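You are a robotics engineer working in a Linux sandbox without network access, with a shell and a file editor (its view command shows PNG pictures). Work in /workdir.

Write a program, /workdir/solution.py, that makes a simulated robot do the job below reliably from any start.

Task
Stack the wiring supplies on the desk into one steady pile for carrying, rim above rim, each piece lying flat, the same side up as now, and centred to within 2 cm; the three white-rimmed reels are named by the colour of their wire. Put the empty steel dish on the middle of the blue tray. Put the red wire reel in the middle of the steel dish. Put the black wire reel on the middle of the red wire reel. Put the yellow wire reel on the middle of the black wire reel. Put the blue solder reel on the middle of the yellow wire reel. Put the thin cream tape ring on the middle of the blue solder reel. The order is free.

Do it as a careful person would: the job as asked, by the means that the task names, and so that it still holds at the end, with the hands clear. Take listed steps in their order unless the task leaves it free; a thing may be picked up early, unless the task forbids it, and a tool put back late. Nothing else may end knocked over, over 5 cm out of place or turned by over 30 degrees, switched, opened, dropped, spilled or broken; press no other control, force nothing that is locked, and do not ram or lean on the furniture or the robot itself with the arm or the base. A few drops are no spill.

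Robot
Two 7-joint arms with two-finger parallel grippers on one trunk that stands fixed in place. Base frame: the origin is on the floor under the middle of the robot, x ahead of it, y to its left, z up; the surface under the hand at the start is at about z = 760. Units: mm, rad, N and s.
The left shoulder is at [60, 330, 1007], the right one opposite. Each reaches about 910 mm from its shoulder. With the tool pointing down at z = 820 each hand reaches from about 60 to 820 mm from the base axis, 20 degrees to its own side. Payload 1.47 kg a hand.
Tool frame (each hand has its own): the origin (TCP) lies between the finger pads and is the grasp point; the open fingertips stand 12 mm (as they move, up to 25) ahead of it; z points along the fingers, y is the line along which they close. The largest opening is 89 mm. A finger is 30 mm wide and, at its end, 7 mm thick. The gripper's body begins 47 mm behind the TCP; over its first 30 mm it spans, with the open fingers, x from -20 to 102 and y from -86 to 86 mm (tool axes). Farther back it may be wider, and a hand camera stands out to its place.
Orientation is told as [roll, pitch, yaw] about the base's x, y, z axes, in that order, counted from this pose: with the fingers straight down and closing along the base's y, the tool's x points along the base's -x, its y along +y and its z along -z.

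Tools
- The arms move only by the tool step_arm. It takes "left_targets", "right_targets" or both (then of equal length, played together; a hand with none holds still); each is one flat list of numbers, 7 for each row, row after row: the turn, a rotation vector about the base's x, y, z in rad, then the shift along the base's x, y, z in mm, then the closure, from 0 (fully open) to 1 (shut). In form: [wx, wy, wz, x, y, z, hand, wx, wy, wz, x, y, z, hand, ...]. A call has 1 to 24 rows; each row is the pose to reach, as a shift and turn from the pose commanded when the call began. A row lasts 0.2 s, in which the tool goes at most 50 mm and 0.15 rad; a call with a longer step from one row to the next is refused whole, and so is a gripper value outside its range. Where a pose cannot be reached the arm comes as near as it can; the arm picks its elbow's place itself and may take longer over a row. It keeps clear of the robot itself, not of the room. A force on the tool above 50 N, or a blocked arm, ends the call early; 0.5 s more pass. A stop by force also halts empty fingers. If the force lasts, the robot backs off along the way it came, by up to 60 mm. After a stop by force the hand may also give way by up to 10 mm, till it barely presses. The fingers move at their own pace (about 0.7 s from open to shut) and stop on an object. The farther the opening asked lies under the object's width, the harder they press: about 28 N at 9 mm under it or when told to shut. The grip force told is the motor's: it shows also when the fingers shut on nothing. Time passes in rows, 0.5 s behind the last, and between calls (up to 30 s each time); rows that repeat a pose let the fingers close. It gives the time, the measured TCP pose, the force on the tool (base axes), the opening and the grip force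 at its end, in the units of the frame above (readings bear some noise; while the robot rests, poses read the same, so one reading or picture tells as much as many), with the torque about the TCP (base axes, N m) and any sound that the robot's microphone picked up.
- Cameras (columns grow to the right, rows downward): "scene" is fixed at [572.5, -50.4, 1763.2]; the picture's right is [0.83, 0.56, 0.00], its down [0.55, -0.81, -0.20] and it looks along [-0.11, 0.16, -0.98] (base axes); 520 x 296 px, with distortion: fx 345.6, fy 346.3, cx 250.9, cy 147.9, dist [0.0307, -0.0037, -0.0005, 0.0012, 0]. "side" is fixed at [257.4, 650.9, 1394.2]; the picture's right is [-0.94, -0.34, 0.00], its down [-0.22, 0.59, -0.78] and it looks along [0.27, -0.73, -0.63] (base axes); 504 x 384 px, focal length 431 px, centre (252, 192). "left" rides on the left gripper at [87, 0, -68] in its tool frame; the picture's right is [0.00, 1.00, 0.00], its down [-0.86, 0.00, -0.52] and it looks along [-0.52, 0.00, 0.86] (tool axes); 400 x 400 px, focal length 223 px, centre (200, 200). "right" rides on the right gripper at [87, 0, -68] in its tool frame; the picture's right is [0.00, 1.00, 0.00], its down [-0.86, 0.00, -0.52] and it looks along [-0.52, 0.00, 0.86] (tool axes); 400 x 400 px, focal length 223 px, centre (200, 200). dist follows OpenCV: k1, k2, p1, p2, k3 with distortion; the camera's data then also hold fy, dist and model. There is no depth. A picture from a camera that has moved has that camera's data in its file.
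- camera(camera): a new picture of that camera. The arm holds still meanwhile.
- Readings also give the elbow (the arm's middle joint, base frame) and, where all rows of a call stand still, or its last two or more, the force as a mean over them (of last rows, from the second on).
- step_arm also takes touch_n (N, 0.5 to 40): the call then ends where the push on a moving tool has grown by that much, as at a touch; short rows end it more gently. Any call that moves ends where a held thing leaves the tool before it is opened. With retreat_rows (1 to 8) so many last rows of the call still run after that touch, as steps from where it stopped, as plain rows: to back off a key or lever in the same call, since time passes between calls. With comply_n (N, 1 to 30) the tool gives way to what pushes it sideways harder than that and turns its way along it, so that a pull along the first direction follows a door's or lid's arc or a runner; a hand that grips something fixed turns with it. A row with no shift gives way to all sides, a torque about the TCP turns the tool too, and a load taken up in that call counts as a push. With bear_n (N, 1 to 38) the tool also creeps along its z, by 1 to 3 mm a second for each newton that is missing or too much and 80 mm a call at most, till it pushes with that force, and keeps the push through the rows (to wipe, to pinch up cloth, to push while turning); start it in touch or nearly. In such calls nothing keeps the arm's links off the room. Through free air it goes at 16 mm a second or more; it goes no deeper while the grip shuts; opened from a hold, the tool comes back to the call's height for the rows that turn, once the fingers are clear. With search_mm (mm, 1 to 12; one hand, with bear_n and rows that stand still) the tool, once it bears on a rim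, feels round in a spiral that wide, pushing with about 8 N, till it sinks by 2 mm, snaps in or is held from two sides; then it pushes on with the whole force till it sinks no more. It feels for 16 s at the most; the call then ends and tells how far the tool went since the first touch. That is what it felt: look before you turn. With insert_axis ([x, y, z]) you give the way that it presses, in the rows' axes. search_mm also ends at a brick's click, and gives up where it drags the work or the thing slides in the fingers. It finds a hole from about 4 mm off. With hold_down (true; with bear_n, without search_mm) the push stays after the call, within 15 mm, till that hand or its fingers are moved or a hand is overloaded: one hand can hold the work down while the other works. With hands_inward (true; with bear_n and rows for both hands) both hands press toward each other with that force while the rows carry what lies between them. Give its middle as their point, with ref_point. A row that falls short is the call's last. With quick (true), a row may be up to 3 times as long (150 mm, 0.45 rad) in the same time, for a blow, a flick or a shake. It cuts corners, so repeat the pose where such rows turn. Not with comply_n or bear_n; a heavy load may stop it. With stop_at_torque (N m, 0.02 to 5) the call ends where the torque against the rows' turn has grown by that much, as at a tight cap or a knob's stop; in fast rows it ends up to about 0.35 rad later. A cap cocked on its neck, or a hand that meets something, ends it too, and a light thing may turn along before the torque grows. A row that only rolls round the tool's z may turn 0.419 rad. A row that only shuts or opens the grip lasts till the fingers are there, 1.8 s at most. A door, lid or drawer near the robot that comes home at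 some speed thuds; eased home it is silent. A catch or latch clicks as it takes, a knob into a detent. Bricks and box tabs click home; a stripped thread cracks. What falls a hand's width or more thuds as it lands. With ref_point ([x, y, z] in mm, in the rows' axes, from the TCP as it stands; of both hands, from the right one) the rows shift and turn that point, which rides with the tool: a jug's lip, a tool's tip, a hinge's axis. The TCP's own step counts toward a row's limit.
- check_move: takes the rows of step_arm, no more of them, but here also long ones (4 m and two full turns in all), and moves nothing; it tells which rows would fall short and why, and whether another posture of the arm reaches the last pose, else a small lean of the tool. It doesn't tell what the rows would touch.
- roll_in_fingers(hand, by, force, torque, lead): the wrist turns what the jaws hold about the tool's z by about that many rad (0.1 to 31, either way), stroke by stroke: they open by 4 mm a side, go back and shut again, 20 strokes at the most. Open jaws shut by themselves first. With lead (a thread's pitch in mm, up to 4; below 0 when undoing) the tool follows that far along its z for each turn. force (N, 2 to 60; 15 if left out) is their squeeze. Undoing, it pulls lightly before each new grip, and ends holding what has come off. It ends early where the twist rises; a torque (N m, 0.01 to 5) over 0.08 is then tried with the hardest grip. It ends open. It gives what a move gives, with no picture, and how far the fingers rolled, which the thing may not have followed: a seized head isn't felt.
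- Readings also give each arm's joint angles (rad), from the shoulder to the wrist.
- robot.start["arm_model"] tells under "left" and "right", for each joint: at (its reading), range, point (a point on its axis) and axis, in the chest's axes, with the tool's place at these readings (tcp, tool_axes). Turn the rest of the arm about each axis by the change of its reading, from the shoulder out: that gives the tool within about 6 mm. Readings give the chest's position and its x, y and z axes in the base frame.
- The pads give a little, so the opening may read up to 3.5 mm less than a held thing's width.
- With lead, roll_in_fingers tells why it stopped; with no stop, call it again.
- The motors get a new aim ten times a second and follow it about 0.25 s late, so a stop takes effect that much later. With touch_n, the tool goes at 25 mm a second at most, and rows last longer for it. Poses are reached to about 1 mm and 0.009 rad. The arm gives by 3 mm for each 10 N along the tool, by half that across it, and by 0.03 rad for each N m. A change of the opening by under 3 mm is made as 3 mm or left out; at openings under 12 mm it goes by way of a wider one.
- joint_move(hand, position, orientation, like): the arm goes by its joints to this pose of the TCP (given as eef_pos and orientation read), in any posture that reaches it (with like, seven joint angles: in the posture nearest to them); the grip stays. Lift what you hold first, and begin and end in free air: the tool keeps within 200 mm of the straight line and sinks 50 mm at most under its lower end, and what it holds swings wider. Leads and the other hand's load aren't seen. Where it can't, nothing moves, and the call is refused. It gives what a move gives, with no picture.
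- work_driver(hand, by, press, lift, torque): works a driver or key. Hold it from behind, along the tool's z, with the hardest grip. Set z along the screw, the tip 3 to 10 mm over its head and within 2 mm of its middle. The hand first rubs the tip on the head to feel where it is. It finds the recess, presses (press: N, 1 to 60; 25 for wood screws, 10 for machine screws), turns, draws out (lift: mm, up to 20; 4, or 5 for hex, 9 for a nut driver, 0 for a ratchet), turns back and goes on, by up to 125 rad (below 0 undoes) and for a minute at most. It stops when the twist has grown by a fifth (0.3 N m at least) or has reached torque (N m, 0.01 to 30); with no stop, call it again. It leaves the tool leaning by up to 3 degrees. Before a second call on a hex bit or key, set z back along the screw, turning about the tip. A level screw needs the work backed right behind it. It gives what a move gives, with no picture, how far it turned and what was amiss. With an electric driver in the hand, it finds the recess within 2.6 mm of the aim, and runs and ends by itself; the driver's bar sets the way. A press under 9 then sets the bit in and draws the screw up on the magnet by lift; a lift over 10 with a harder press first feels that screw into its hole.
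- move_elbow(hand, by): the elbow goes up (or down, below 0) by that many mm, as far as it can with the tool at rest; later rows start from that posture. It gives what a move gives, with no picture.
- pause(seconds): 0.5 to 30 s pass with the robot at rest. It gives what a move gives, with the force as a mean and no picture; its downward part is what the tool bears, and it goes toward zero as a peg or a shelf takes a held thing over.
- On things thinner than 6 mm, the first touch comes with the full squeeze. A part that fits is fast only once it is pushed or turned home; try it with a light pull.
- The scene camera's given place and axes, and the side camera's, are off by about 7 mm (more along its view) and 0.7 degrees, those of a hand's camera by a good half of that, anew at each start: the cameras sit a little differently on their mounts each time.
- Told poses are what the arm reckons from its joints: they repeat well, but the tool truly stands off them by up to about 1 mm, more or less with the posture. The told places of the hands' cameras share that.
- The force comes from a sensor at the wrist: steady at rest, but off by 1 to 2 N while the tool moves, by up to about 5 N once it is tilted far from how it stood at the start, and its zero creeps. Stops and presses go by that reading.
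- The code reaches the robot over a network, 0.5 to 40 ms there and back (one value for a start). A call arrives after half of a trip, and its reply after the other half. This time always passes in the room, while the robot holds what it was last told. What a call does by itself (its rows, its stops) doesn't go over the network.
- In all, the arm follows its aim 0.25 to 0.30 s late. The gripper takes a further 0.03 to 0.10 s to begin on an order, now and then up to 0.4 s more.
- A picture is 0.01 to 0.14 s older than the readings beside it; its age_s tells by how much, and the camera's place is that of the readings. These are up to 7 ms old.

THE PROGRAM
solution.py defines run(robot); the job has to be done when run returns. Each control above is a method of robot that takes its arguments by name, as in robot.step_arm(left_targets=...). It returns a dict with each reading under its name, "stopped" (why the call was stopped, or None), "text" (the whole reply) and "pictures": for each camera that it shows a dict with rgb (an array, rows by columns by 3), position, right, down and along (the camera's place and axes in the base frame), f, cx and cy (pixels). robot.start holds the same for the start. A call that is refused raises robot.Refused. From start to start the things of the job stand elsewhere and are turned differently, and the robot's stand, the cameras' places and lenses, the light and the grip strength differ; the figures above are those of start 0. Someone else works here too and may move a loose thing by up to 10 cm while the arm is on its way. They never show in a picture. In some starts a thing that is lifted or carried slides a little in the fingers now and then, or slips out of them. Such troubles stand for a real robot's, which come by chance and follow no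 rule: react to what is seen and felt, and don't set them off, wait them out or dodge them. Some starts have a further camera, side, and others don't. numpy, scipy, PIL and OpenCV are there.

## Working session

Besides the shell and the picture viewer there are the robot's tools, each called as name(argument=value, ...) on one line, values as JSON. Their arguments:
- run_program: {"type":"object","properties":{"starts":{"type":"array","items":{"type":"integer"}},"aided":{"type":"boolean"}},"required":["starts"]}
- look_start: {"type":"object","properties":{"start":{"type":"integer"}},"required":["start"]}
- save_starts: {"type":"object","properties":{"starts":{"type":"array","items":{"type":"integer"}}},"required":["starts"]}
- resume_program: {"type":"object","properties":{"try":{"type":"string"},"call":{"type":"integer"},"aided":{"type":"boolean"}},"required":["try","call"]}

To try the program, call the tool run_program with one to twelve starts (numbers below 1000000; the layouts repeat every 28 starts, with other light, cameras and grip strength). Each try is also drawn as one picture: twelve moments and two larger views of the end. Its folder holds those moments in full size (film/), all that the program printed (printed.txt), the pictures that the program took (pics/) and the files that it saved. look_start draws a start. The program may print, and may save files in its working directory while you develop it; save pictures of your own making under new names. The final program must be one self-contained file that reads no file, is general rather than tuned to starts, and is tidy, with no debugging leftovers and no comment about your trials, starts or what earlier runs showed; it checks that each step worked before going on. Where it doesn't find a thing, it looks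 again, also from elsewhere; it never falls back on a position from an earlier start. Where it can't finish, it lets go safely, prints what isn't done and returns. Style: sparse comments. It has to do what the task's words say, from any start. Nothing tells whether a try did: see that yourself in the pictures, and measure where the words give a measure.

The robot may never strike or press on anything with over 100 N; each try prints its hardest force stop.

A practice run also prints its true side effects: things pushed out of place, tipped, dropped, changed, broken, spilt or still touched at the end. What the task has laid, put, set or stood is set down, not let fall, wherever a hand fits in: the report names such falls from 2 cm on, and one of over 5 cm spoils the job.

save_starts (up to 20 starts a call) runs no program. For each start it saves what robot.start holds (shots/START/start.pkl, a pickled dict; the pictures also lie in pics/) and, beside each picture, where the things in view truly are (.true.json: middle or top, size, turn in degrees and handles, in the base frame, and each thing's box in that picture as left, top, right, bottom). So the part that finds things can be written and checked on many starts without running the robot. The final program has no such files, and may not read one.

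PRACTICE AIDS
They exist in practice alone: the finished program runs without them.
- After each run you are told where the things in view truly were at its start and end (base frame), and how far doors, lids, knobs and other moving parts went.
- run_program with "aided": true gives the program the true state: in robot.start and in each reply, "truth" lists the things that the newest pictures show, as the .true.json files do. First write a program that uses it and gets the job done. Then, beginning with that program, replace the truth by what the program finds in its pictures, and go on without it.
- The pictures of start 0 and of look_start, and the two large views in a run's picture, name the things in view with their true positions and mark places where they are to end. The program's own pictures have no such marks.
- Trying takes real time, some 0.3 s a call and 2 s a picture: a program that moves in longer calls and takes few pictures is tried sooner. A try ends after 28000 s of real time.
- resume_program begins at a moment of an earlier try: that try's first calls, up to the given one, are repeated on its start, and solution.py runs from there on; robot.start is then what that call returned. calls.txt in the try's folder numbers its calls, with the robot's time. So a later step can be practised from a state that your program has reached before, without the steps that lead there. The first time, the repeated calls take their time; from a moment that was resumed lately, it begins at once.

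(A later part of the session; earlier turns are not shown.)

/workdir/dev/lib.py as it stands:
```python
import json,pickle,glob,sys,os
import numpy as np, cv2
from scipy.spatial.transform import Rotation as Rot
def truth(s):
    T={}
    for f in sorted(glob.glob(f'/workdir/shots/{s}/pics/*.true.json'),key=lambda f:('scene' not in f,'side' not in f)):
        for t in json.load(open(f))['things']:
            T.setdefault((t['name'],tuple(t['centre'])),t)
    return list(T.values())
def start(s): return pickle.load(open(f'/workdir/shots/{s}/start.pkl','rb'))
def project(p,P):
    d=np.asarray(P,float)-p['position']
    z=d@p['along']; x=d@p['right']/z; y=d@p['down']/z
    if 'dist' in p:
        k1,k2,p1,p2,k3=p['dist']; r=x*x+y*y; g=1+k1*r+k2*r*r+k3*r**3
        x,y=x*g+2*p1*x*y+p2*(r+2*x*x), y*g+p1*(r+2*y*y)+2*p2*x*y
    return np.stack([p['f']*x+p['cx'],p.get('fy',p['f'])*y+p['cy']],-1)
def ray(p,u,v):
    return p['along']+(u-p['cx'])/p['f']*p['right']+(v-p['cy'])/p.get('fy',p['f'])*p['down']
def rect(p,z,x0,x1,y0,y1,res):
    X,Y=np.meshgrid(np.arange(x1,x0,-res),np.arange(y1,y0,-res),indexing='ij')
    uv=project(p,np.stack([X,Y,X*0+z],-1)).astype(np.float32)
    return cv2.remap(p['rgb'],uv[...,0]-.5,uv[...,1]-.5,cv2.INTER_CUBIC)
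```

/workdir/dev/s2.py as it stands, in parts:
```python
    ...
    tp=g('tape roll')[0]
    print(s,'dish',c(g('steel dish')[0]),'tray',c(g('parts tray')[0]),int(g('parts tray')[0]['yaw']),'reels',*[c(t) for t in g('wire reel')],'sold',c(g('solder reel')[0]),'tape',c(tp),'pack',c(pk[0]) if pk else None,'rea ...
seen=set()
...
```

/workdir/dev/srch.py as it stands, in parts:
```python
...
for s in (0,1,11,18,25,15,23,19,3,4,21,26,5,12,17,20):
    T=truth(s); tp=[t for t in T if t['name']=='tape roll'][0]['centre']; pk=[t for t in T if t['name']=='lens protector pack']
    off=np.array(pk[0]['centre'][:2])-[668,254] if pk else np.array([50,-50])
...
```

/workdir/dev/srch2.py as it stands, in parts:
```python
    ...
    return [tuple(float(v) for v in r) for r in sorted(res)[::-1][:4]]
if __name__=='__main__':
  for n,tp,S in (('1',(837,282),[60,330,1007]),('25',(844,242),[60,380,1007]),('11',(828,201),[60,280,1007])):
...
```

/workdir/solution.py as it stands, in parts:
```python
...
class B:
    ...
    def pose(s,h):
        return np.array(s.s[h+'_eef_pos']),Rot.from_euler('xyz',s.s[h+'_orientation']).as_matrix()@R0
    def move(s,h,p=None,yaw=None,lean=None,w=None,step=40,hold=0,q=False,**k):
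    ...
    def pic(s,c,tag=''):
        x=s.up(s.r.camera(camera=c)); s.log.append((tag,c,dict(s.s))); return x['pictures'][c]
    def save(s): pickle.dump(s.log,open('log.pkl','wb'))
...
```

```bash
cd /workdir/dev; cp p1.py p1_old.py; cp p2.py p2_old.py; cp ../solution.py collect.py
cat > p1.py <<'E'
"""Stack the wiring supplies on the blue tray.

Units are mm and N. A hand's pose is [x, y, z, yaw, lean, roll], with the angles in degrees.
"""
from collections import namedtuple
from functools import lru_cache
from itertools import permutations, product

import cv2
import numpy as np
from scipy.optimize import least_squares
from scipy.spatial import cKDTree
from scipy.spatial.transform import Rotation

DESK = 760.0
UP = np.array([0.0, 0.0, 1.0])
TOOL_DOWN = np.diag([-1.0, 1.0, -1.0])
CAMERA = np.array([87.0, 0.0, -68.0])
WIDEST = 88.9
REACH = 638.0
AMPLE = 25.0
TIGHT = 7.0

# seat: height of the surface that bears the next piece; bite: the fingertips' depth below the top
Piece = namedtuple("Piece", "name kind radius height seat bite")
TRAY = Piece("blue tray", "tray", 79.0, 20.0, 4.0, 0.0)
DISH = Piece("steel dish", "dish", 40.5, 32.0, 4.0, 14.0)
RED = Piece("red wire reel", "reel", 32.0, 32.0, 32.0, 9.0)
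BLACK = Piece("black wire reel", "reel", 32.0, 32.0, 32.0, 24.0)
YELLOW = Piece("yellow wire reel", "reel", 32.0, 32.0, 32.0, 24.0)
SOLDER = Piece("blue solder reel", "solder", 27.0, 26.0, 26.0, 20.0)
TAPE = Piece("tape ring", "tape", 16.5, 5.0, 5.0, 4.0)
ORDER = (TRAY, DISH, RED, BLACK, YELLOW, SOLDER, TAPE)
PILED_TOP = {piece: DESK + piece.height + sum(p.seat for p in ORDER[:i]) for i, piece in enumerate(ORDER)}
WIRE = {RED: (0.33, 0.09), BLACK: (0.02, 0.06), YELLOW: (0.07, 0.28)}
TRAY_HALF = np.array([65.0, 45.0])


class Setback(Exception):
    """A step did not work out."""


# ---------------------------------------------------------------- geometry

def turn(vector):
    return Rotation.from_rotvec(vector).as_matrix()


def attitude(poses):
    """The tool's axes; a positive lean lowers the hand camera."""
    return Rotation.from_euler("ZYX", poses[..., 3:] * [1, -1, 1], degrees=True).as_matrix() @ TOOL_DOWN


def angles_of(tool, near_yaw):
    yaw, pitch, roll = Rotation.from_matrix(tool @ TOOL_DOWN).as_euler("ZYX", degrees=True)
    return np.array([near_yaw + (yaw - near_yaw + 180) % 360 - 180, -pitch, roll])


def shifted(poses, shift):
    poses = np.array(poses, float)
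    poses[..., :3] += shift
    return poses


def between(start, goal, pace, turning=7.0):
    count = max(np.linalg.norm(goal[:3] - start[:3]) / pace, np.linalg.norm(goal[3:] - start[3:]) / turning)
    return np.linspace(start, goal, int(count) + 2)


def at(point, z):
    return np.array([point[0], point[1], z], float)


def gap(a, b):
    return np.linalg.norm(np.asarray(a)[..., :2] - np.asarray(b)[..., :2], axis=-1)


def circle(radius, count=48):
    angles = np.arange(count) * 2 * np.pi / count
    return radius * np.stack([np.cos(angles), np.sin(angles), 0 * angles], 1)


def outline(piece, count=72):
    """Points of a piece's top edge about its middle, and their outward normals."""
    if piece.kind != "tray":
        return circle(piece.radius, count), circle(1.0, count)
    points, normals = [], []
    for axis, sign in ((0, 1), (1, 1), (0, -1), (1, -1)):
        span = TRAY_HALF[1 - axis] - 9
        for along in np.linspace(-span, span, count // 4):
            normals.append(sign * np.eye(3)[axis])
            points.append(normals[-1] * TRAY_HALF[axis] + along * np.eye(3)[1 - axis])
    return np.array(points), np.array(normals)


def tip_reach(opening):
    """How far the fingertips stand ahead of the TCP; they swing on 55 mm links."""
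    return np.sqrt(55.0 ** 2 - (opening / 2 - 8.9) ** 2) - 30.0


def hand_boxes(opening):
    """The gripper as boxes [x0, x1, y0, y1, z0, z1] in tool axes; the camera sees the first seven."""
    half, tip = opening / 2, tip_reach(opening)
    side = [[-15.5, 15.5, half, half + 8, tip - 12, tip],
            [-16, 16, half, half + 13, tip - 50, tip - 10],
            [-16, 16, 0.8 * half + 2, 50 + 0.8 * half, tip - 95, tip - 45]]
    mirrored = [[x0, x1, -y1, -y0, z0, z1] for x0, x1, y0, y1, z0, z1 in side]
    body = [[-24, 24, -52, 52, -75, -46], [-31, 31, -52, 52, -110, -75], [-37, 37, -49, 49, -150, -110],
            [-58, -30, -18, 18, -116, -80], [76, 108, -18, 18, -97, -63], [30, 80, -8, 8, -125, -88]]
    return np.array(side + mirrored + body, float)


def box_points(box, pitch):
    grid = np.meshgrid(*[np.linspace(lo, hi, int((hi - lo) / pitch) + 2) for lo, hi in box.reshape(3, 2)])
    points = np.stack(grid, -1).reshape(-1, 3)
    return points[((points == box[0::2]) | (points == box[1::2])).any(1)]


def hand_points(opening):
    wrist = [circle(38, 14) + z * UP for z in range(-160, -290, -20)]
    return np.vstack([box_points(box, 8 if box[5] > 10 else 16) for box in hand_boxes(opening)] + wrist)


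class Sighting:
    """A piece's pose: the middle of its top edge, and its axes."""

    def __init__(self, piece, top, axes=np.eye(3)):
        self.piece, self.top, self.axes = piece, np.array(top, float), axes
        self.quality = self.shown = 0.0

    def world(self, points):
        return self.top + points @ self.axes.T

    def surface(self):
        rim = outline(self.piece, 64 if self.piece is TRAY else 32)[0]
        wall = [rim - depth * UP for depth in np.linspace(0, self.piece.height, 4)]
        lid = [rim[::2] * share for share in (0.35, 0.7) if self.piece is not TRAY]
        return self.world(np.vstack(wall + lid))

    def in_hand(self, pose):
        tool = attitude(pose)
        return Sighting(self.piece, (self.top - pose[:3]) @ tool, tool.T @ self.axes)

    def in_room(self, pose):
        tool = attitude(pose)
        return Sighting(self.piece, pose[:3] + tool @ self.top, tool @ self.axes)

    @property
    def foot(self):
        return self.top - self.piece.height * self.axes[:, 2]

    @property
    def tilt(self):
        return float(np.degrees(np.arccos(min(1.0, self.axes[2, 2]))))


E
cat > p2.py <<'E'
# ---------------------------------------------------------------- finding the pieces

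class View:
    """One picture of a hand camera, with what the hand hides masked out."""

    def __init__(self, picture, pose, opening, mount=None):
        self.rgb = picture["rgb"].astype(np.float32)
        self.told = np.array(picture["position"]), np.array([picture[k] for k in ("right", "down", "along")])
        self.focal = np.array([picture["f"], picture.get("fy", picture["f"])])
        self.centre = np.array([picture["cx"], picture["cy"]]) - 0.5
        self.matrix = np.block([[np.diag(self.focal), self.centre[:, None]], [UP]])
        if picture.get("dist") is not None:
            self.rgb = cv2.undistort(self.rgb, self.matrix, np.array(picture["dist"], float))
        self.pose, self.opening = pose, opening
        red, green, _ = cv2.split(cv2.GaussianBlur(self.rgb, (0, 0), 0.6))
        self.pale, self.blue = np.sqrt(red + 4) / 16, (green - red) / (green + red + 30)
        self.calibrate(mount)

    def mounted(self, mount):
        position, axes = self.told
        return position + mount[:3] @ axes, turn(mount[3:]) @ axes

    def calibrate(self, mount):
        self.position, self.axes = self.mounted(np.zeros(6) if mount is None else mount)
        self.open = np.ones(self.rgb.shape[:2], np.float32)
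        for box in hand_boxes(self.opening)[:7]:
            self.hide(self.pose[:3] + box_points(box, 200) @ attitude(self.pose).T, 14 if mount is None else 2)

    def hide(self, points, border=2):
        if ((points - self.position) @ self.axes[2]).min() > 5:
            hull = cv2.convexHull(np.round(self.project(points)).astype(np.int32))
            cv2.fillConvexPoly(self.open, hull, 0)
            cv2.polylines(self.open, [hull], True, 0, 2 * border)

    def project(self, points, placed=None):
        position, axes = placed or (self.position, self.axes)
        local = (points - position) @ axes.T
        return local[..., :2] / np.maximum(local[..., 2:], 1e-3) * self.focal + self.centre

    def sampler(self, points):
        pixels = self.project(points).astype(np.float32).reshape(-1, points.shape[-2], 2).clip(-9, 9999)
        return lambda image: cv2.remap(image, pixels, None, cv2.INTER_LINEAR).reshape(points.shape[:-1] + image.shape[2:])

    def visible(self, points):
        return self.sampler(points)(self.open) > 0.99

    def values(self, image, points):
        """The picture's values at those of the points that show."""
        sample = self.sampler(points)
        return sample(image)[sample(self.open) > 0.99]

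    def pixel_size(self, point):
        return float(np.linalg.norm(point - self.position) / self.focal[0])

    def cue(self, piece):
        return self.blue if piece.kind in ("tray", "solder") else self.pale


def level_grid(middle, z, half, pitch):
    steps = np.arange(-half, half + pitch, pitch)
    return np.stack(np.broadcast_arrays(middle[0] + steps[None, :], middle[1] + steps[:, None], z), -1)


def edge_points(view, seen, span):
    """Search across a piece's outline for its edge: offsets, which points show, and which have an edge."""
    piece = seen.piece
    points, normals = outline(piece)
    size = view.pixel_size(seen.top)
    step = np.full(len(points), max(size, 0.8))
    offsets = np.arange(-span, span + 1e-6, 0.25 * size)
    toward = (view.position - seen.world(points)) @ seen.axes
    slope = (toward * normals).sum(1) / toward[:, 2]

    def across(shift):
        reach = offsets + shift[:, None]
        return view.sampler(seen.world(points[:, None] + reach[..., None] * normals[:, None]))(view.cue(piece))

    if piece is TRAY:
        points = points + np.maximum(0, piece.height * slope - 3)[:, None] * normals
    if piece is TAPE:
        points, band = points - 1.5 * normals - 2.5 * UP, 1.5 + 2.5 * np.abs(slope)
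        inner, step = np.maximum(band - step, 0), band + step
        response = np.minimum(across(inner) - across(step), across(-inner) - across(-step))
    else:
        response = across(-step) - across(step)
    margin = step[:, None] * normals
    shown = view.visible(seen.world(points + 1.3 * margin)) & view.visible(seen.world(points - margin))
    best = (response * (1 - 0.4 * (offsets / span) ** 2)).argmax(1)
    strong = response[np.arange(len(best)), best] > 0.035
    return points + offsets[best, None] * normals, normals, offsets[best], shown, shown & strong


def refine(view, seen, free=False, span=4.0):
    """Fit the outline to the picture: in its plane or, if free, also in height and tilt."""
    piece = seen.piece
    size = view.pixel_size(seen.top)
    for reach in (max(span, 3 * size), max(span, 3 * size), max(span / 2, 2 * size), max(1.5, 1.5 * size)):
        found, normals, offsets, shown, good = edge_points(view, seen, reach)
        if good.sum() < 10:
            return Sighting(piece, seen.top, seen.axes)
        normals, offsets, found = normals[good], offsets[good], found[good]
        columns = [normals[:, 0], normals[:, 1]]
        if piece is TRAY:
            columns.append(np.cross(found, normals)[:, 2] / 50)
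        elif free:
            rays = (seen.world(found) - view.position) @ seen.axes
            lift = -(rays * normals).sum(1) / rays[:, 2]
            columns += [lift, lift * found[:, 1] / 30, -lift * found[:, 0] / 30]
        design, weights = np.stack(columns, 1), np.ones(len(offsets))
        for _ in range(6):
            normal = design.T * weights
            step = np.linalg.solve(normal @ design + 0.02 * np.eye(len(columns)), normal @ offsets)
            errors = offsets - design @ step
            weights = 1 / (1 + (errors / (0.6 * size + 0.2)) ** 2)
        if piece is TRAY:
            shift, spin = at(step, 0), step[2] / 50 * UP
        else:
            shift, spin = (step[:3], at(step[3:] / 30, 0)) if free else (at(step, 0), np.zeros(3))
        seen = Sighting(piece, seen.world(shift), seen.axes @ turn(spin))
    seen.shown = shown.mean()
    seen.quality = (np.abs(errors) < 0.8 * size + 0.5).sum() / max(shown.sum(), 24)
    return seen


def looks_right(view, seen):
    """Check the colours of the top face against the kind of piece."""
    def level(image, radii, share=50):
        values = view.values(image, seen.world(np.vstack([circle(radius, 24) for radius in radii])))
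        return np.percentile(values, share) if len(values) > 3 else np.nan

    piece = seen.piece
    if piece is TRAY:
        return np.percentile(np.r_[view.values(view.blue, seen.world(0.9 * outline(TRAY)[0])), 0], 30) > 0.1
    if piece is SOLDER:
        return level(view.blue, (19, 23), 20) > 0.1 and level(view.rgb[..., 2], (4,), 25) < 0.8 * level(view.rgb[..., 2], (21,))
    if piece is DISH:
        return level(view.blue, (15,)) < 0.1
    if piece is TAPE:
        return level(view.blue, (15,)) < 0.1 and level(view.pale, (5, 9)) < level(view.pale, (15,)) - 0.05
    face = level(view.pale, (14, 26), 15)
    even = face > max(0.45, 0.75 * level(view.pale, (14, 26)))
    return even and level(view.blue, (14, 26)) < 0.1 and level(view.pale, (4, 6), 20) < 0.9 * face


def detect(view, piece, z, around=None, within=380.0, least_shown=0.55):
    """The level pieces of this kind whose top edge is at height z, the best first."""
    if around is None:
        around = view.position + view.axes[2] * 200
    pitch = {TRAY: 4.0, TAPE: 1.5}.get(piece, 2.0)
    grid = level_grid(around, z, within + piece.radius + 8, pitch)
    sample = view.sampler(grid)
    flat = cv2.GaussianBlur(sample(view.cue(piece)), (0, 0), 0.8)
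    shown = cv2.erode((sample(view.open) > 0.99).astype(np.uint8), np.ones((3, 3), np.uint8))
    slope = np.stack([cv2.Sobel(flat, cv2.CV_32F, 1, 0), cv2.Sobel(flat, cv2.CV_32F, 0, 1)]) / 8
    slope *= shown / np.maximum(np.hypot(*slope), 0.012)

    points, normals = outline(piece, 96)
    if piece is TAPE:
        points, normals = np.vstack([points + 0.8 * normals, points - 4 * normals]), np.vstack([normals, -normals])
    half = int(piece.radius / pitch) + 3
    spins = [turn(angle * UP) for angle in np.radians(np.arange(0, 180, 6 if piece is TRAY else 180))]
    scores = np.zeros((len(spins),) + flat.shape, np.float32)
    for (i, spin), axis in product(enumerate(spins), (0, 1)):
        cells = np.round(points @ spin.T / pitch).astype(int) + half
        kernel = np.zeros((2 * half + 1, 2 * half + 1), np.float32)
        np.add.at(kernel, (cells[:, 1], cells[:, 0]), -(normals @ spin.T)[:, axis] / len(points))
        scores[i] += cv2.filter2D(slope[axis], -1, kernel, borderType=cv2.BORDER_CONSTANT)
    score, spin = scores.max(0), scores.argmax(0)

    found = []
    for _ in range(6):
        row, column = np.unravel_index(score.argmax(), score.shape)
        if score[row, column] < 0.5 * least_shown:
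            break
        cv2.circle(score, (int(column), int(row)), int(0.5 * piece.radius / pitch), 0, -1)
        seen = refine(view, Sighting(piece, grid[row, column], spins[spin[row, column]]), span=2 * pitch)
        if seen.quality > 0.65 and seen.shown > least_shown and gap(seen.top, around) < within:
            if looks_right(view, seen) and all(gap(seen.top, other.top) > piece.radius for other in found):
                found.append(seen)
    return sorted(found, key=lambda seen: -seen.quality * seen.shown)


def wire_colour(view, seen):
    """How red and how yellow the wire between a reel's flanges is; None if it doesn't show."""
    toward = view.position - seen.top
    slope = np.hypot(*toward[:2]) / toward[2]
    if slope < 0.45:
        return None
    angles = np.arctan2(toward[1], toward[0]) + np.linspace(-0.6, 0.6, 9)
    depths = np.linspace(5 + 7 / slope, 26, 4)
    wire = view.values(view.rgb, seen.top + [[26 * np.cos(a), 26 * np.sin(a), -d] for a in angles for d in depths])
    face = view.values(view.rgb, seen.world(circle(20, 24)))
    if len(wire) < 27 or len(face) < 6:
        return None
    red, green, blue = np.median(wire, 0) / np.median(face, 0)
    return np.array([red - green, green - blue]) / (red + green + 0.25)


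def colour_misfit(piece, colour):
    return 0.15 if colour is None else np.linalg.norm(colour - WIRE[piece])


def grouped_sightings(views, piece):
    """The (view, sighting) pairs of a kind of piece on the desk, by place, the best supported place first."""
    pairs = [(view, seen) for view in views for seen in detect(view, piece, DESK + piece.height)]
    groups = []
    for pair in sorted(pairs, key=lambda pair: pair[0].pixel_size(pair[1].top)):
        group = next((group for group in groups if gap(group[0][1].top, pair[1].top) < 16), None)
        if group:
            group.append(pair)
        else:
            groups.append([pair])
    return sorted(groups, key=lambda group: -sum((seen.quality * seen.shown) ** 4 for _, seen in group))


def merged(piece, group):
    weights = [(seen.quality * seen.shown / view.pixel_size(seen.top)) ** 4 for view, seen in group]
    top = np.average([seen.top for _, seen in group], 0, weights)
    return Sighting(piece, top, group[int(np.argmax(weights))][1].axes)


def identify(views, wanted):
    """Where each of the wanted pieces lies on the desk, as far as the views show it."""
    found = {}
    reels = [piece for piece in wanted if piece in WIRE]
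    groups = grouped_sightings(views, RED)[:len(reels)] if reels else []
    colours = [[c for c in (wire_colour(*pair) for pair in group) if c is not None] for group in groups]
    colours = [np.median(c, 0) if c else None for c in colours]
    names = min(permutations(reels, len(groups)), key=lambda names: sum(map(colour_misfit, names, colours)))
    for piece, group in zip(names, groups):
        found[piece] = merged(piece, group)
    for piece in (piece for piece in (SOLDER, TRAY, DISH, TAPE) if piece in wanted):
        for seen in (merged(piece, group) for group in grouped_sightings(views, piece)):
            if all(gap(seen.top, other.top) > 40 for other in found.values()):
                found[piece] = seen
                break
    return found


def solve_mounts(views_by_hand):
    """Correct each hand camera's mount so that all views agree on where the reels are."""
    hand_of = {view: i for i, views in enumerate(views_by_hand) for view in views}
    groups = grouped_sightings(hand_of, RED)[:3] + grouped_sightings(hand_of, SOLDER)[:1]
    marks = [(view, i, seen.top[2], view.project(seen.top))
             for i, group in enumerate(groups) for view, seen in group if seen.shown * seen.quality > 0.75]
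    spread = np.tile([3.0] * 3 + [0.006] * 3, len(views_by_hand))

    def errors(x):
        mounts, places = (x[:len(spread)] * spread).reshape(-1, 6), x[len(spread):].reshape(-1, 2)
        misses = [view.project(at(places[i], z), view.mounted(mounts[hand_of[view]])) - pixel for view, i, z, pixel in marks]
        misses = np.ravel(misses) / 0.5
        return np.r_[misses / (1 + (misses / 2) ** 2) ** 0.25, x[:len(spread)]]

    guess = np.r_[0 * spread, np.ravel([group[0][1].top[:2] for group in groups])]
    return (least_squares(errors, guess).x[:len(spread)] * spread).reshape(-1, 6)


E
cat > p3.py <<'E'
# ---------------------------------------------------------------- finding what is in the way

def depth_points(view, neighbours):
    """Plane-sweep stereo: the points on which a picture and its neighbours agree."""
    def grey(other):
        return cv2.GaussianBlur(np.sqrt(other.rgb.mean(2) + 4), (0, 0), 0.7)

    def mean(image):
        return cv2.blur(image, (7, 7))

    size, unproject = view.open.shape[::-1], np.linalg.inv(view.matrix)
    own = grey(view)
    own_mean = mean(own)
    own_spread = mean(own * own) - own_mean ** 2 + 0.004
    pictures = [grey(other) * other.open for other in neighbours]
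    nearness = np.linspace(1 / 560, 1 / 130, 100)
    best, plane = np.zeros_like(own), np.zeros(own.shape, np.int16)
    for i, near in enumerate(nearness):
        first, second = np.zeros_like(own), np.zeros_like(own)
        for other, picture in zip(neighbours, pictures):
            warp = other.matrix @ other.axes @ (view.axes.T + np.outer(view.position - other.position, near * UP))
            seen = cv2.warpPerspective(picture, warp @ unproject, size, flags=cv2.INTER_LINEAR | cv2.WARP_INVERSE_MAP)
            seen_mean = mean(seen)
            match = 2 * (mean(own * seen) - own_mean * seen_mean) / (own_spread + mean(seen * seen) - seen_mean ** 2)
            match -= 0.15 * np.abs(own_mean - seen_mean)
            first, second = np.maximum(first, match), np.maximum(second, np.minimum(first, match))
        match = (first + second) / 2
        plane[match > best] = i
        best = np.maximum(best, match)
    plane[(best < 0.7) | (cv2.erode(view.open, np.ones((7, 7))) < 1) | (plane == 0)] = -1
    cv2.filterSpeckles(plane, -1, 40, 1)
    rows, columns = np.nonzero(plane >= 0)
    rays = np.stack([columns, rows, np.ones(len(rows))], 1) @ unproject.T @ view.axes
    return view.position + rays / nearness[plane[rows, columns], None]


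def thinned(points, pitch=5.0):
    return np.unique(np.round(points / pitch), axis=0) * pitch


def apart_from(points, pieces, margin):
    for seen in pieces:
        points = points[(gap(points, seen.top) > seen.piece.radius + margin) | (points[:, 2] > seen.top[2] + 2 * margin)]
    return points


def standing_things(sweeps, pieces):
    """Points of whatever rises from the desk or hangs over it, from rows of neighbouring views."""
    clouds = []
    for views in sweeps:
        for i in range(1, len(views) - 1):
            points = depth_points(views[i], views[max(0, i - 2):i] + views[i + 1:i + 3])
            clouds.append(thinned(points[(points[:, 2] > DESK + 13) & (points[:, 2] < DESK + 260)], 2.5))
    points = np.vstack(clouds)
    votes = sum(cKDTree(cloud).query(points, distance_upper_bound=5)[0] < 5 for cloud in clouds)
    points = apart_from(points[votes >= 2], pieces, 14)
    # Unseen space counts as filled: under low things, and behind high ones.
    low, high = points[points[:, 2] < DESK + 120], points[points[:, 2] >= DESK + 120]
    below = np.vstack([low - depth * UP for depth in range(0, 120, 8)])
    behind = [high + high * [1, 1, 0] / gap(high, [0, 0])[:, None] * depth for depth in range(0, 60, 12)]
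    return np.vstack([thinned(below[below[:, 2] > DESK], 3.0), thinned(np.vstack(behind))])


def lying_things(views, pieces):
    """Points of pale flat things on the desk, such as sachets and leads."""
    grid = level_grid([600, 0], DESK + 2, 420, 3.0)
    bright, total = np.zeros(grid.shape[:2]), np.zeros(grid.shape[:2])
    for view in views:
        sample = view.sampler(grid)
        pale, shown = sample(view.pale), (sample(view.open) > 0.99) & (gap(grid, view.position) < 330)
        if shown.any():
            bright += shown & (pale > np.median(pale[shown]) + 0.22)
            total += shown
    return apart_from(grid[bright > 0.6 * total], pieces, 5)


class Obstacles:
    def __init__(self, *clouds):
        self.tree = cKDTree(np.vstack([np.full((1, 3), 1e4), *clouds]))

    def distance(self, points, limit=AMPLE):
        return np.minimum(self.tree.query(points, distance_upper_bound=limit)[0], limit)

    def clearance(self, shape, poses, limit=AMPLE):
        """The room round a shape in tool axes, at each pose; the desk counts for all but the fingers."""
        points = poses[:, None, :3] + shape @ attitude(poses).transpose(0, 2, 1)
        over_desk = points[:, shape[:, 2] < -45, 2].min(1) - DESK
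        return np.minimum(self.distance(points, limit).min(1), over_desk)


E
cat > tv.py <<'E'
import sys,time
from lib import *
exec(open('p1.py').read()+open('p2.py').read()+open('p3.py').read())
def posefrom(x,c): return np.r_[x[c+'_eef_pos'],angles_of(Rotation.from_euler('xyz',x[c+'_orientation']).as_matrix()@TOOL_DOWN,0)]
def mk(x,c,mount=None):
    return View(x['pictures'][c],posefrom(x,c),x[c+'_width'],mount)
def tr(s):
    T=truth(s%28); g=lambda n:[t for t in T if t['name']==n]
    return dict(zip(ORDER,g('parts tray')+g('steel dish')+g('wire reel')+g('solder reel')+g('tape roll')))
def load(run,s,tags=('survey','scan','far')):
    L=pickle.load(open(f'../runs/{run}_start{s}/log.pkl','rb'))
    V={'left':[],'right':[]}
    for t,c,x in L:
        if t in tags: v=mk(x,c); V[c].append(v); v.tag=t
    M=dict(zip(V,solve_mounts(list(V.values()))))
    for h in V:
        for v in V[h]: v.calibrate(M[h])
    return V,M,L
def plot(solid,flat,F,sc=1.):
    im=np.zeros((int(600*sc),int(900*sc),3),np.uint8)
    def put(Q,col):
        i=((1000-Q[:,0])*sc).astype(int); j=((520-Q[:,1])*sc).astype(int); m=(i>=0)&(i<im.shape[0]-2)&(j>=0)&(j<im.shape[1]-2)
        for a in range(int(3*sc)):
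            for b in range(int(3*sc)): im[i[m]+a,j[m]+b]=col[m]
    put(flat,np.full((len(flat),3),110))
    Q=solid[np.argsort(solid[:,2])]
    if len(Q): put(Q,cv2.applyColorMap(np.clip((Q[:,2:]-740)/220*255,0,255).astype(np.uint8),cv2.COLORMAP_JET)[:,0])
    for p,s in F.items(): cv2.circle(im,(int((520-s.top[1])*sc),int((1000-s.top[0])*sc)),int(p.radius*sc),(255,255,255))
    return im
if __name__=='__main__':
  ims=[]
  for s in map(int,sys.argv[2:]):
    t0=time.time(); V,M,L=load('006',s); T=tr(s); t1=time.time()
    F=identify(V['left']+V['right'],ORDER); t2=time.time()
    sw=[v for v in V['left'] if v.tag=='scan']
    S=standing_things([sw],F.values()); t3=time.time(); Fl=lying_things(V['left']+V['right'],F.values())
    print(s,[round(float(gap(F[p].top,T[p]['centre'])),1) if p in F else None for p in ORDER],'t %.1f %.1f %.1f %.1f'%(t1-t0,t2-t1,t3-t2,time.time()-t3),len(S),len(Fl))
    pickle.dump((S,Fl,{p.name:(f.top,f.axes) for p,f in F.items()}),open(f'cloud{s}.pkl','wb'))
    im=plot(S,Fl,F)[:,:700]; cv2.putText(im,str(s),(5,590),0,1,(255,255,255)); ims.append(im)
  cv2.imwrite(sys.argv[1],np.vstack([np.hstack(ims[i:i+3]) for i in range(0,len(ims),3)]))
E
export OMP_NUM_THREADS=1; (python3 tv.py o.png 0 1 11 18 25 5 > a.txt 2>&1 &  python3 tv.py o2.png 6 13 21 10 16 20 > b.txt 2>&1; wait); cat a.txt b.txt
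```

```text
0 [0.3, 1.8, 1.2, 0.7, 1.2, 0.9, 2.6] t 1.5 7.5 4.4 0.1 25952 3235
1 [3.5, 0.9, 1.1, 0.7, 0.8, 0.2, 4.1] t 1.4 7.0 4.3 0.1 33020 3618
11 [2.3, 1.2, 1.2, 0.8, 1.3, 0.9, 1.9] t 1.3 7.3 4.6 0.1 30907 2724
18 [1.3, 3.6, 0.8, 1.1, 1.0, 0.4, 3.2] t 1.3 7.0 4.7 0.1 39339 3348
25 [0.6, 1.1, 0.7, 2.5, 0.9, 0.4, 2.4] t 1.3 7.3 4.4 0.1 25424 4164
5 [1.6, 1.4, 1.0, 1.1, 0.9, 1.1, 1.7] t 1.3 7.1 4.3 0.1 31143 3224
6 [4.0, 368.3, 0.6, 0.8, 1.0, 0.6, 0.7] t 1.4 7.4 4.8 0.1 33380 3410
13 [1.6, 1.3, 1.2, 0.5, 1.3, 1.0, 2.3] t 1.4 7.1 4.2 0.1 30884 3709
21 [2.6, 3.2, 0.9, 1.9, 2.0, 0.8, 2.4] t 1.3 7.2 4.6 0.1 32097 4193
10 [3.4, 2.1, 1.5, 0.6, 1.4, 1.0, 2.2] t 1.3 7.0 4.6 0.1 30573 3357
16 [1.9, 0.6, 1.1, 1.1, 0.9, 1.0, 1.8] t 1.3 7.3 4.9 0.1 31238 4050
20 [1.4, 1.3, 1.4, 1.0, 0.6, 1.1, 2.4] t 1.4 7.3 4.4 0.1 30187 2938
```

View /workdir/dev/o.png

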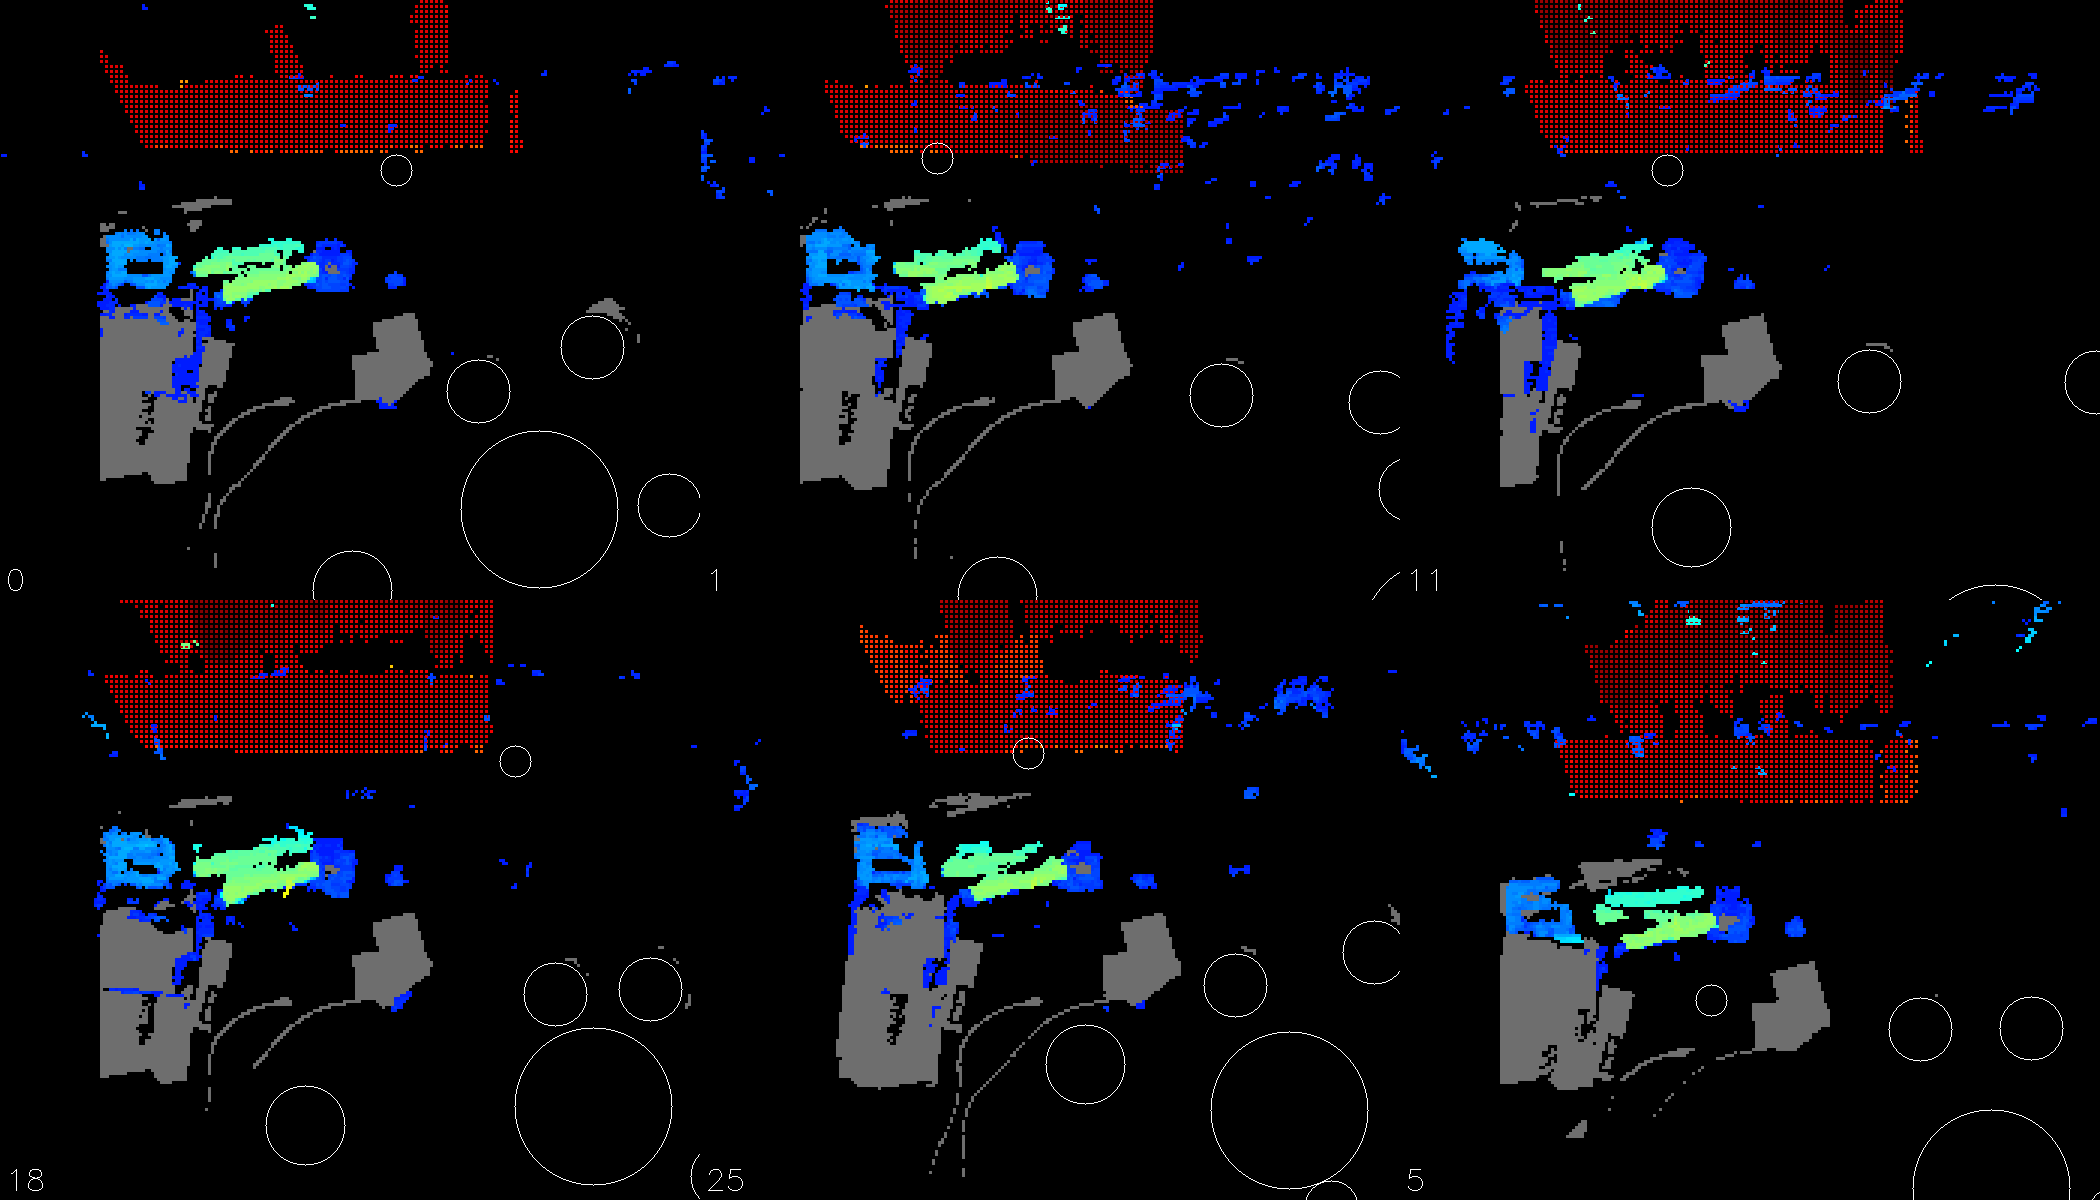

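```bash
cd /workdir/dev; cat > t2.py <<'E'
from tv import *
ims=[]
for s in (0,1,11,18,25,5,6,13,21,10,16,20):
    V,M,L=load('006',s); T=tr(s); W=V['right']+V['left']
    G=grouped_sightings(W,DISH)
    print(s,'dish',[(int(gap(g[0][1].top,T[DISH]['centre'])),[(W.index(v),round(float(d.quality),2),round(float(d.shown),2)) for v,d in g]) for g in G[:3]])
    G=grouped_sightings(W,TAPE)
    print('   tape',[(len(g),(merged(TAPE,g).top[:2]-T[TAPE]['centre'][:2]).round(1).tolist()) for g in G])
    for i in (4,):
        v=W[i]; c=np.array(T[DISH]['centre'])+[0,0,16]; u=v.project(c)
        ims.append(cv2.resize(cv2.getRectSubPix(v.rgb,(100,100),tuple(map(float,u))),(300,300),interpolation=cv2.INTER_CUBIC))
cv2.imwrite('o.png',np.vstack([np.hstack(ims[i:i+6]) for i in (0,6)])[:,:,::-1].clip(0,255))
E
python3 t2.py 2>&1 | grep -v WARN
```

```text
0 dish [(1, [(4, 0.9, 1.0), (6, 1.0, 0.88)]), (335, [(10, 0.66, 0.69)]), (229, [(12, 0.7, 0.6)])]
   tape [(8, [2.6, -0.4])]
1 dish [(1, [(4, 0.89, 1.0), (7, 0.95, 0.58), (6, 0.78, 0.93)])]
   tape [(7, [4.1, 0.0])]
11 dish [(2, [(7, 0.98, 0.65), (4, 0.93, 1.0), (6, 0.83, 1.0)])]
   tape [(7, [1.3, 1.4])]
18 dish [(3, [(7, 0.98, 0.68), (6, 0.78, 1.0)]), (369, [(8, 0.76, 0.62)]), (280, [(10, 0.77, 0.6)])]
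   tape [(7, [2.9, -1.5])]
25 dish [(1, [(7, 1.0, 1.0), (6, 0.93, 1.0)])]
   tape [(7, [2.4, -0.2])]
5 dish [(1, [(4, 1.0, 1.0)])]
   tape [(9, [1.7, 0.3]), (1, [-60.1, 29.1])]
6 dish [(369, [(11, 0.65, 1.0), (10, 0.79, 0.78)]), (3, [(7, 0.87, 0.76)])]
   tape [(9, [-0.4, 0.6])]
13 dish [(1, [(4, 1.0, 1.0), (0, 1.0, 1.0), (6, 0.83, 0.67), (7, 0.93, 1.0)])]
   tape [(8, [1.1, 2.1])]
21 dish [(3, [(4, 0.99, 1.0)]), (398, [(4, 0.72, 1.0)])]
   tape [(11, [2.1, 1.1]), (1, [-136.6, 191.1])]
10 dish [(2, [(7, 0.92, 0.88), (4, 0.79, 1.0), (6, 0.83, 1.0)]), (364, [(8, 0.75, 0.61)])]
   tape [(9, [-1.4, 1.6])]
16 dish [(0, [(4, 1.0, 1.0)])]
   tape [(10, [-0.1, 1.8])]
20 dish [(1, [(4, 1.0, 1.0), (7, 0.95, 0.81)])]
   tape [(9, [-0.4, 2.3]), (1, [-227.2, 123.8])]
```

View /workdir/dev/o.png

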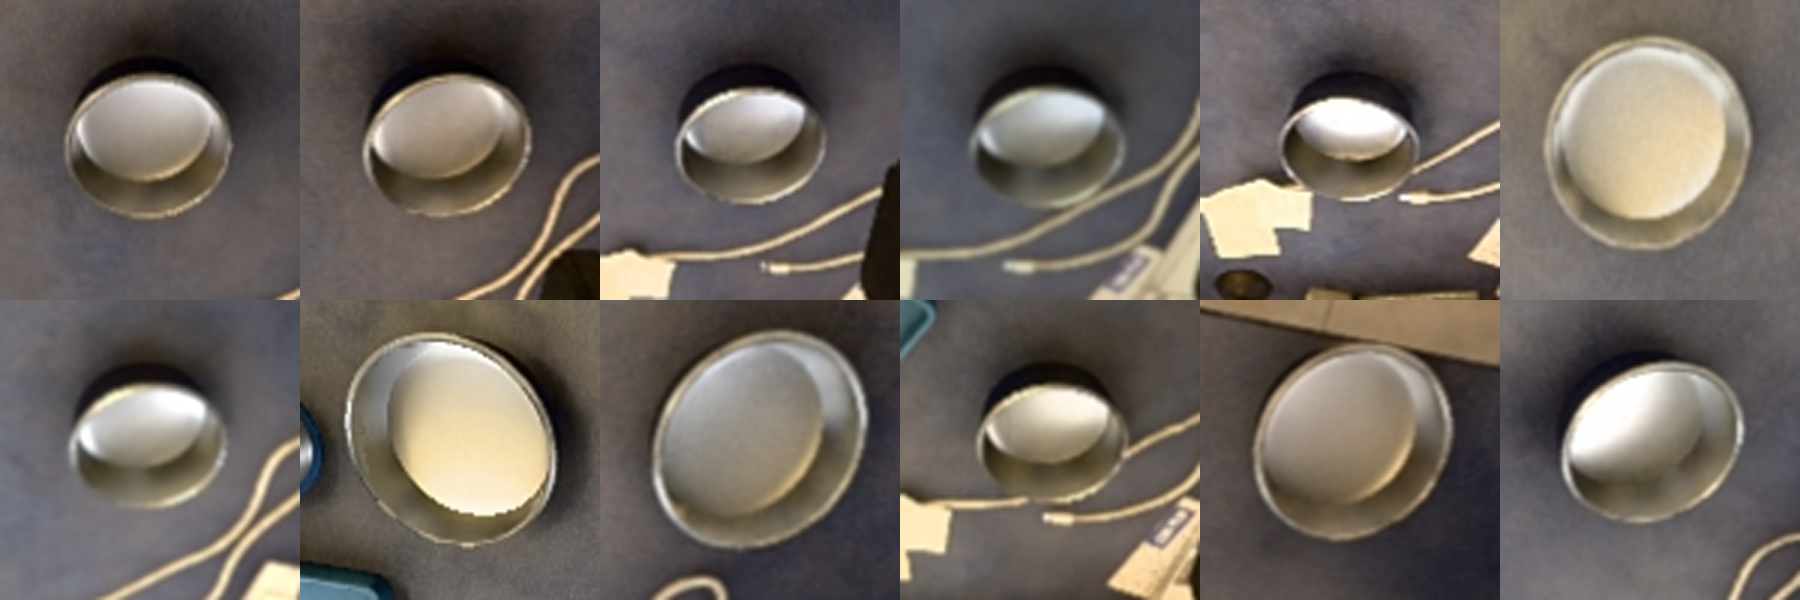

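```bash
cd /workdir/dev; python3 - <<'E'
s=open('p2.py').read()
s=s.replace("""    else:
        response = across(-step) - across(step)
""","""    elif piece is DISH:
        points, step = points - 0.6 * normals, 0.8 + step
        response = across(0 * step) - 0.7 * across(step) - 0.3 * across(-step)
    else:
        response = across(-step) - across(step)
""")
s=s.replace("""    if piece is TAPE:
        points, normals = np.vstack([points + 0.8 * normals, points - 4 * normals]), np.vstack([normals, -normals])
""","""    if piece in (DISH, TAPE):
        inner = 4 if piece is TAPE else 3
        points, normals = np.vstack([points + normals, points - inner * normals]), np.vstack([1.3 * normals, -0.7 * normals])
""")
s=s.replace("pitch = {TRAY: 4.0, TAPE: 1.5}.get(piece, 2.0)","pitch = {TRAY: 4.0, DISH: 1.5, TAPE: 1.5}.get(piece, 2.0)")
s=s.replace("strong = response[np.arange(len(best)), best] > 0.035","strong = response[np.arange(len(best)), best] > (0.02 if piece is DISH else 0.035)")
open('p2.py','w').write(s)
E
sed -i '/for i in (4,)/,$d' t2.py; sed -i '/TAPE/d' t2.py; python3 t2.py
cat > t3.py <<'E'
from tv import *
V,M,L=load('005',7); T=tr(7)
N=dict(dish=DISH,red=RED,black=BLACK,yellow=YELLOW,solder=SOLDER,tape=TAPE)
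tc=np.array(T[TRAY]['centre'])
for i,(t,c,x) in enumerate(L):
    if ' ' not in t: continue
    n,k=t.split(); P=N[n]; v=mk(x,c,M[c])
    f=lambda D,ref:[((d.top-ref)[:2].round(1).tolist(),round(float(d.quality),2),round(float(d.shown),2)) for d in D]
    if k in('look','hover','down'):
        D=detect(v,P,DESK+P.height,T[P]['centre'],40); print(t,f(D,T[P]['centre']),wire_colour(v,D[0]) if D and P in WIRE else '')
    if k=='grip': held=Sighting(P,at(T[P]['centre'],DESK+P.height)).in_hand(v.pose)
    if k in('lifted','support','over','set'):
        d=refine(v,held.in_room(v.pose),P is not TAPE,6); print(t,'  held',(d.in_hand(v.pose).top-held.top).round(1),'tilt %.1f q%.2f s%.2f'%(d.tilt,d.quality,d.shown),end=' ')
        if k in('support','over'):
            S=ORDER[ORDER.index(P)-1]; v.hide(d.surface()); print(f(detect(v,S,PILED_TOP[S],tc,40,.2),tc),end='')
        print()
    if k=='check':
        D=detect(v,P,PILED_TOP[P],tc,60); d=refine(v,D[0],True) if D else None; print(t,f(D,tc),d and ('z %.1f tilt %.1f'%(d.top[2]-PILED_TOP[P],d.tilt)),end=' ')
        for Q in ORDER[1:ORDER.index(P)+1]: v.hide(Sighting(Q,at(D[0].top,PILED_TOP[Q])).surface())
        print('tray',f(detect(v,TRAY,780,tc,40,.3),tc))
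E
python3 t3.py
```

```text
0 dish [(1, [(4, 0.93, 1.0), (6, 1.0, 0.88)]), (364, [(8, 0.65, 1.0)])]
1 dish [(1, [(4, 0.93, 1.0), (7, 1.0, 0.57), (6, 0.93, 0.93)]), (342, [(11, 0.65, 1.0)])]
11 dish [(2, [(7, 1.0, 0.62), (4, 0.96, 1.0), (6, 0.9, 1.0)])]
18 dish [(2, [(7, 1.0, 0.65), (4, 0.81, 1.0), (6, 0.88, 1.0)])]
25 dish [(1, [(7, 1.0, 1.0), (6, 0.99, 1.0), (4, 0.92, 1.0)])]
5 dish [(1, [(4, 1.0, 1.0)])]
6 dish [(2, [(7, 0.98, 0.76), (4, 0.83, 1.0), (6, 0.86, 1.0)])]
13 dish [(1, [(4, 1.0, 1.0), (0, 1.0, 1.0), (6, 0.92, 0.67), (7, 1.0, 1.0)])]
21 dish [(3, [(4, 1.0, 1.0)])]
10 dish [(1, [(7, 1.0, 0.85), (4, 0.85, 1.0), (6, 0.94, 1.0)])]
16 dish [(0, [(4, 1.0, 1.0)])]
20 dish [(1, [(4, 1.0, 1.0), (7, 1.0, 0.79)])]
dish look [([-0.8, 1.3], 1.0, 1.0)] 
dish hover [([-1.1, 1.6], 0.88, 1.0)] 
dish down [([-0.7, 1.9], 0.67, 0.76)] 
dish lifted   held [ 1.4  1.6 -1.5] tilt 1.6 q0.77 s0.65 
dish support   held [0.1 1.1 0.8] tilt 2.5 q0.89 s0.64 [([-2.4, 3.3], 0.8, 0.68)]
dish over   held [ 1.2  1.2 -0.5] tilt 1.6 q0.80 s0.64 [([-2.1, 1.0], 0.97, 0.54)]
dish set   held [0.5 1.1 0.2] tilt 1.8 q0.85 s0.64 
dish check [([-0.1, 1.7], 1.0, 1.0)] z 0.9 tilt 1.2 tray [([-0.6, 3.1], 0.8, 0.9)]
red look [([1.0, 0.9], 0.82, 1.0)] None
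red hover [([1.5, 1.1], 1.0, 1.0)] [0.4153281  0.12325779]
red down [([2.2, 0.9], 0.93, 1.0)] [0.42699364 0.11983521]
red lifted   held [-0.1  1.  -1.8] tilt 0.6 q1.00 s0.67 
red support   held [-0.2  1.  -1.6] tilt 1.3 q0.73 s0.67 [([0.9, 1.0], 0.98, 0.9)]
red over   held [ 2.2  1.  -2.4] tilt 30.8 q0.96 s0.69 []
red set   held [ 2.3  1.  -2.7] tilt 29.6 q0.96 s0.69 
red check [([5.3, -1.9], 1.0, 1.0)] z 2.9 tilt 0.5 tray [([1.5, 3.3], 0.92, 0.9)]
black look [([0.8, 0.3], 1.0, 1.0)] None
black hover [([0.7, -0.3], 0.93, 1.0)] [ 0.00207022 -0.00821856]
black down [([0.9, -1.0], 0.77, 0.86)] [ 0.00176788 -0.04089927]
black lifted   held [ 3.   0.9 -2. ] tilt 0.8 q0.79 s0.58 
black support   held [ 2.   0.9 -1.1] tilt 1.2 q0.71 s0.58 [([5.3, -2.2], 0.96, 1.0)]
black over   held [ 2.4  0.9 -1.7] tilt 0.9 q0.95 s0.58 []
black set   held [ 2.5  1.1 -1.6] tilt 1.1 q1.00 s0.58 
black check [([0.9, 1.0], 0.99, 1.0)] z 2.1 tilt 1.4 tray [([0.9, 2.2], 1.0, 0.86)]
yellow look [([1.2, 0.9], 0.96, 1.0)] None
yellow hover [([2.1, 0.9], 1.0, 1.0)] [0.08515532 0.32547134]
yellow down [([2.3, 0.4], 0.89, 0.86)] [0.07949178 0.3532807 ]
yellow lifted   held [ 1.8  0.7 -1.7] tilt 0.7 q1.00 s0.56 
yellow support   held [ 1.1  0.4 -1.4] tilt 1.3 q1.00 s0.56 [([0.6, 1.9], 0.89, 1.0)]
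yellow over   held [ 1.5  0.6 -1.6] tilt 0.3 q1.00 s0.56 []
yellow set   held [ 1.2  0.2 -1.4] tilt 0.9 q1.00 s0.57 
yellow check [([0.6, 1.2], 0.99, 1.0)] z 2.4 tilt 0.7 tray [([1.8, 2.8], 1.0, 0.6)]
solder look [([0.8, 0.6], 0.76, 1.0)] 
solder hover [([1.0, 0.9], 0.9, 1.0)] 
solder down [] 
solder lifted   held [ 2.1  1.2 -1.7] tilt 1.6 q0.98 s0.57 
solder support   held [ 1.9  1.3 -1.5] tilt 1.4 q1.00 s0.57 [([0.2, 1.3], 1.0, 1.0)]
solder over   held [ 2.5  0.9 -2.2] tilt 1.3 q0.98 s0.57 []
solder set   held [ 2.   1.  -2.1] tilt 1.4 q1.00 s0.57 
solder check [([1.2, 1.3], 0.83, 1.0)] z -0.4 tilt 16.9 tray [([3.9, 0.5], 1.0, 0.62)]
tape look [([-0.4, 1.9], 1.0, 1.0)] 
tape hover [([0.7, 1.9], 1.0, 1.0)] 
tape down [([0.9, 2.2], 0.97, 1.0)] 
tape lifted   held [-1.3  2.2  0. ] tilt 0.4 q0.37 s0.53 
tape support   held [-1.  2.  0.] tilt 0.2 q0.39 s0.53 [([-0.6, 2.0], 0.75, 1.0)]
tape over   held [-0.9  1.3  0. ] tilt 0.4 q0.53 s0.50 []
tape set   held [-1.3  1.   0. ] tilt 0.2 q1.00 s0.49 
tape check [([-0.2, 1.2], 1.0, 1.0)] z 3.6 tilt 0.6 tray [([0.6, 3.9], 1.0, 0.74)]
```

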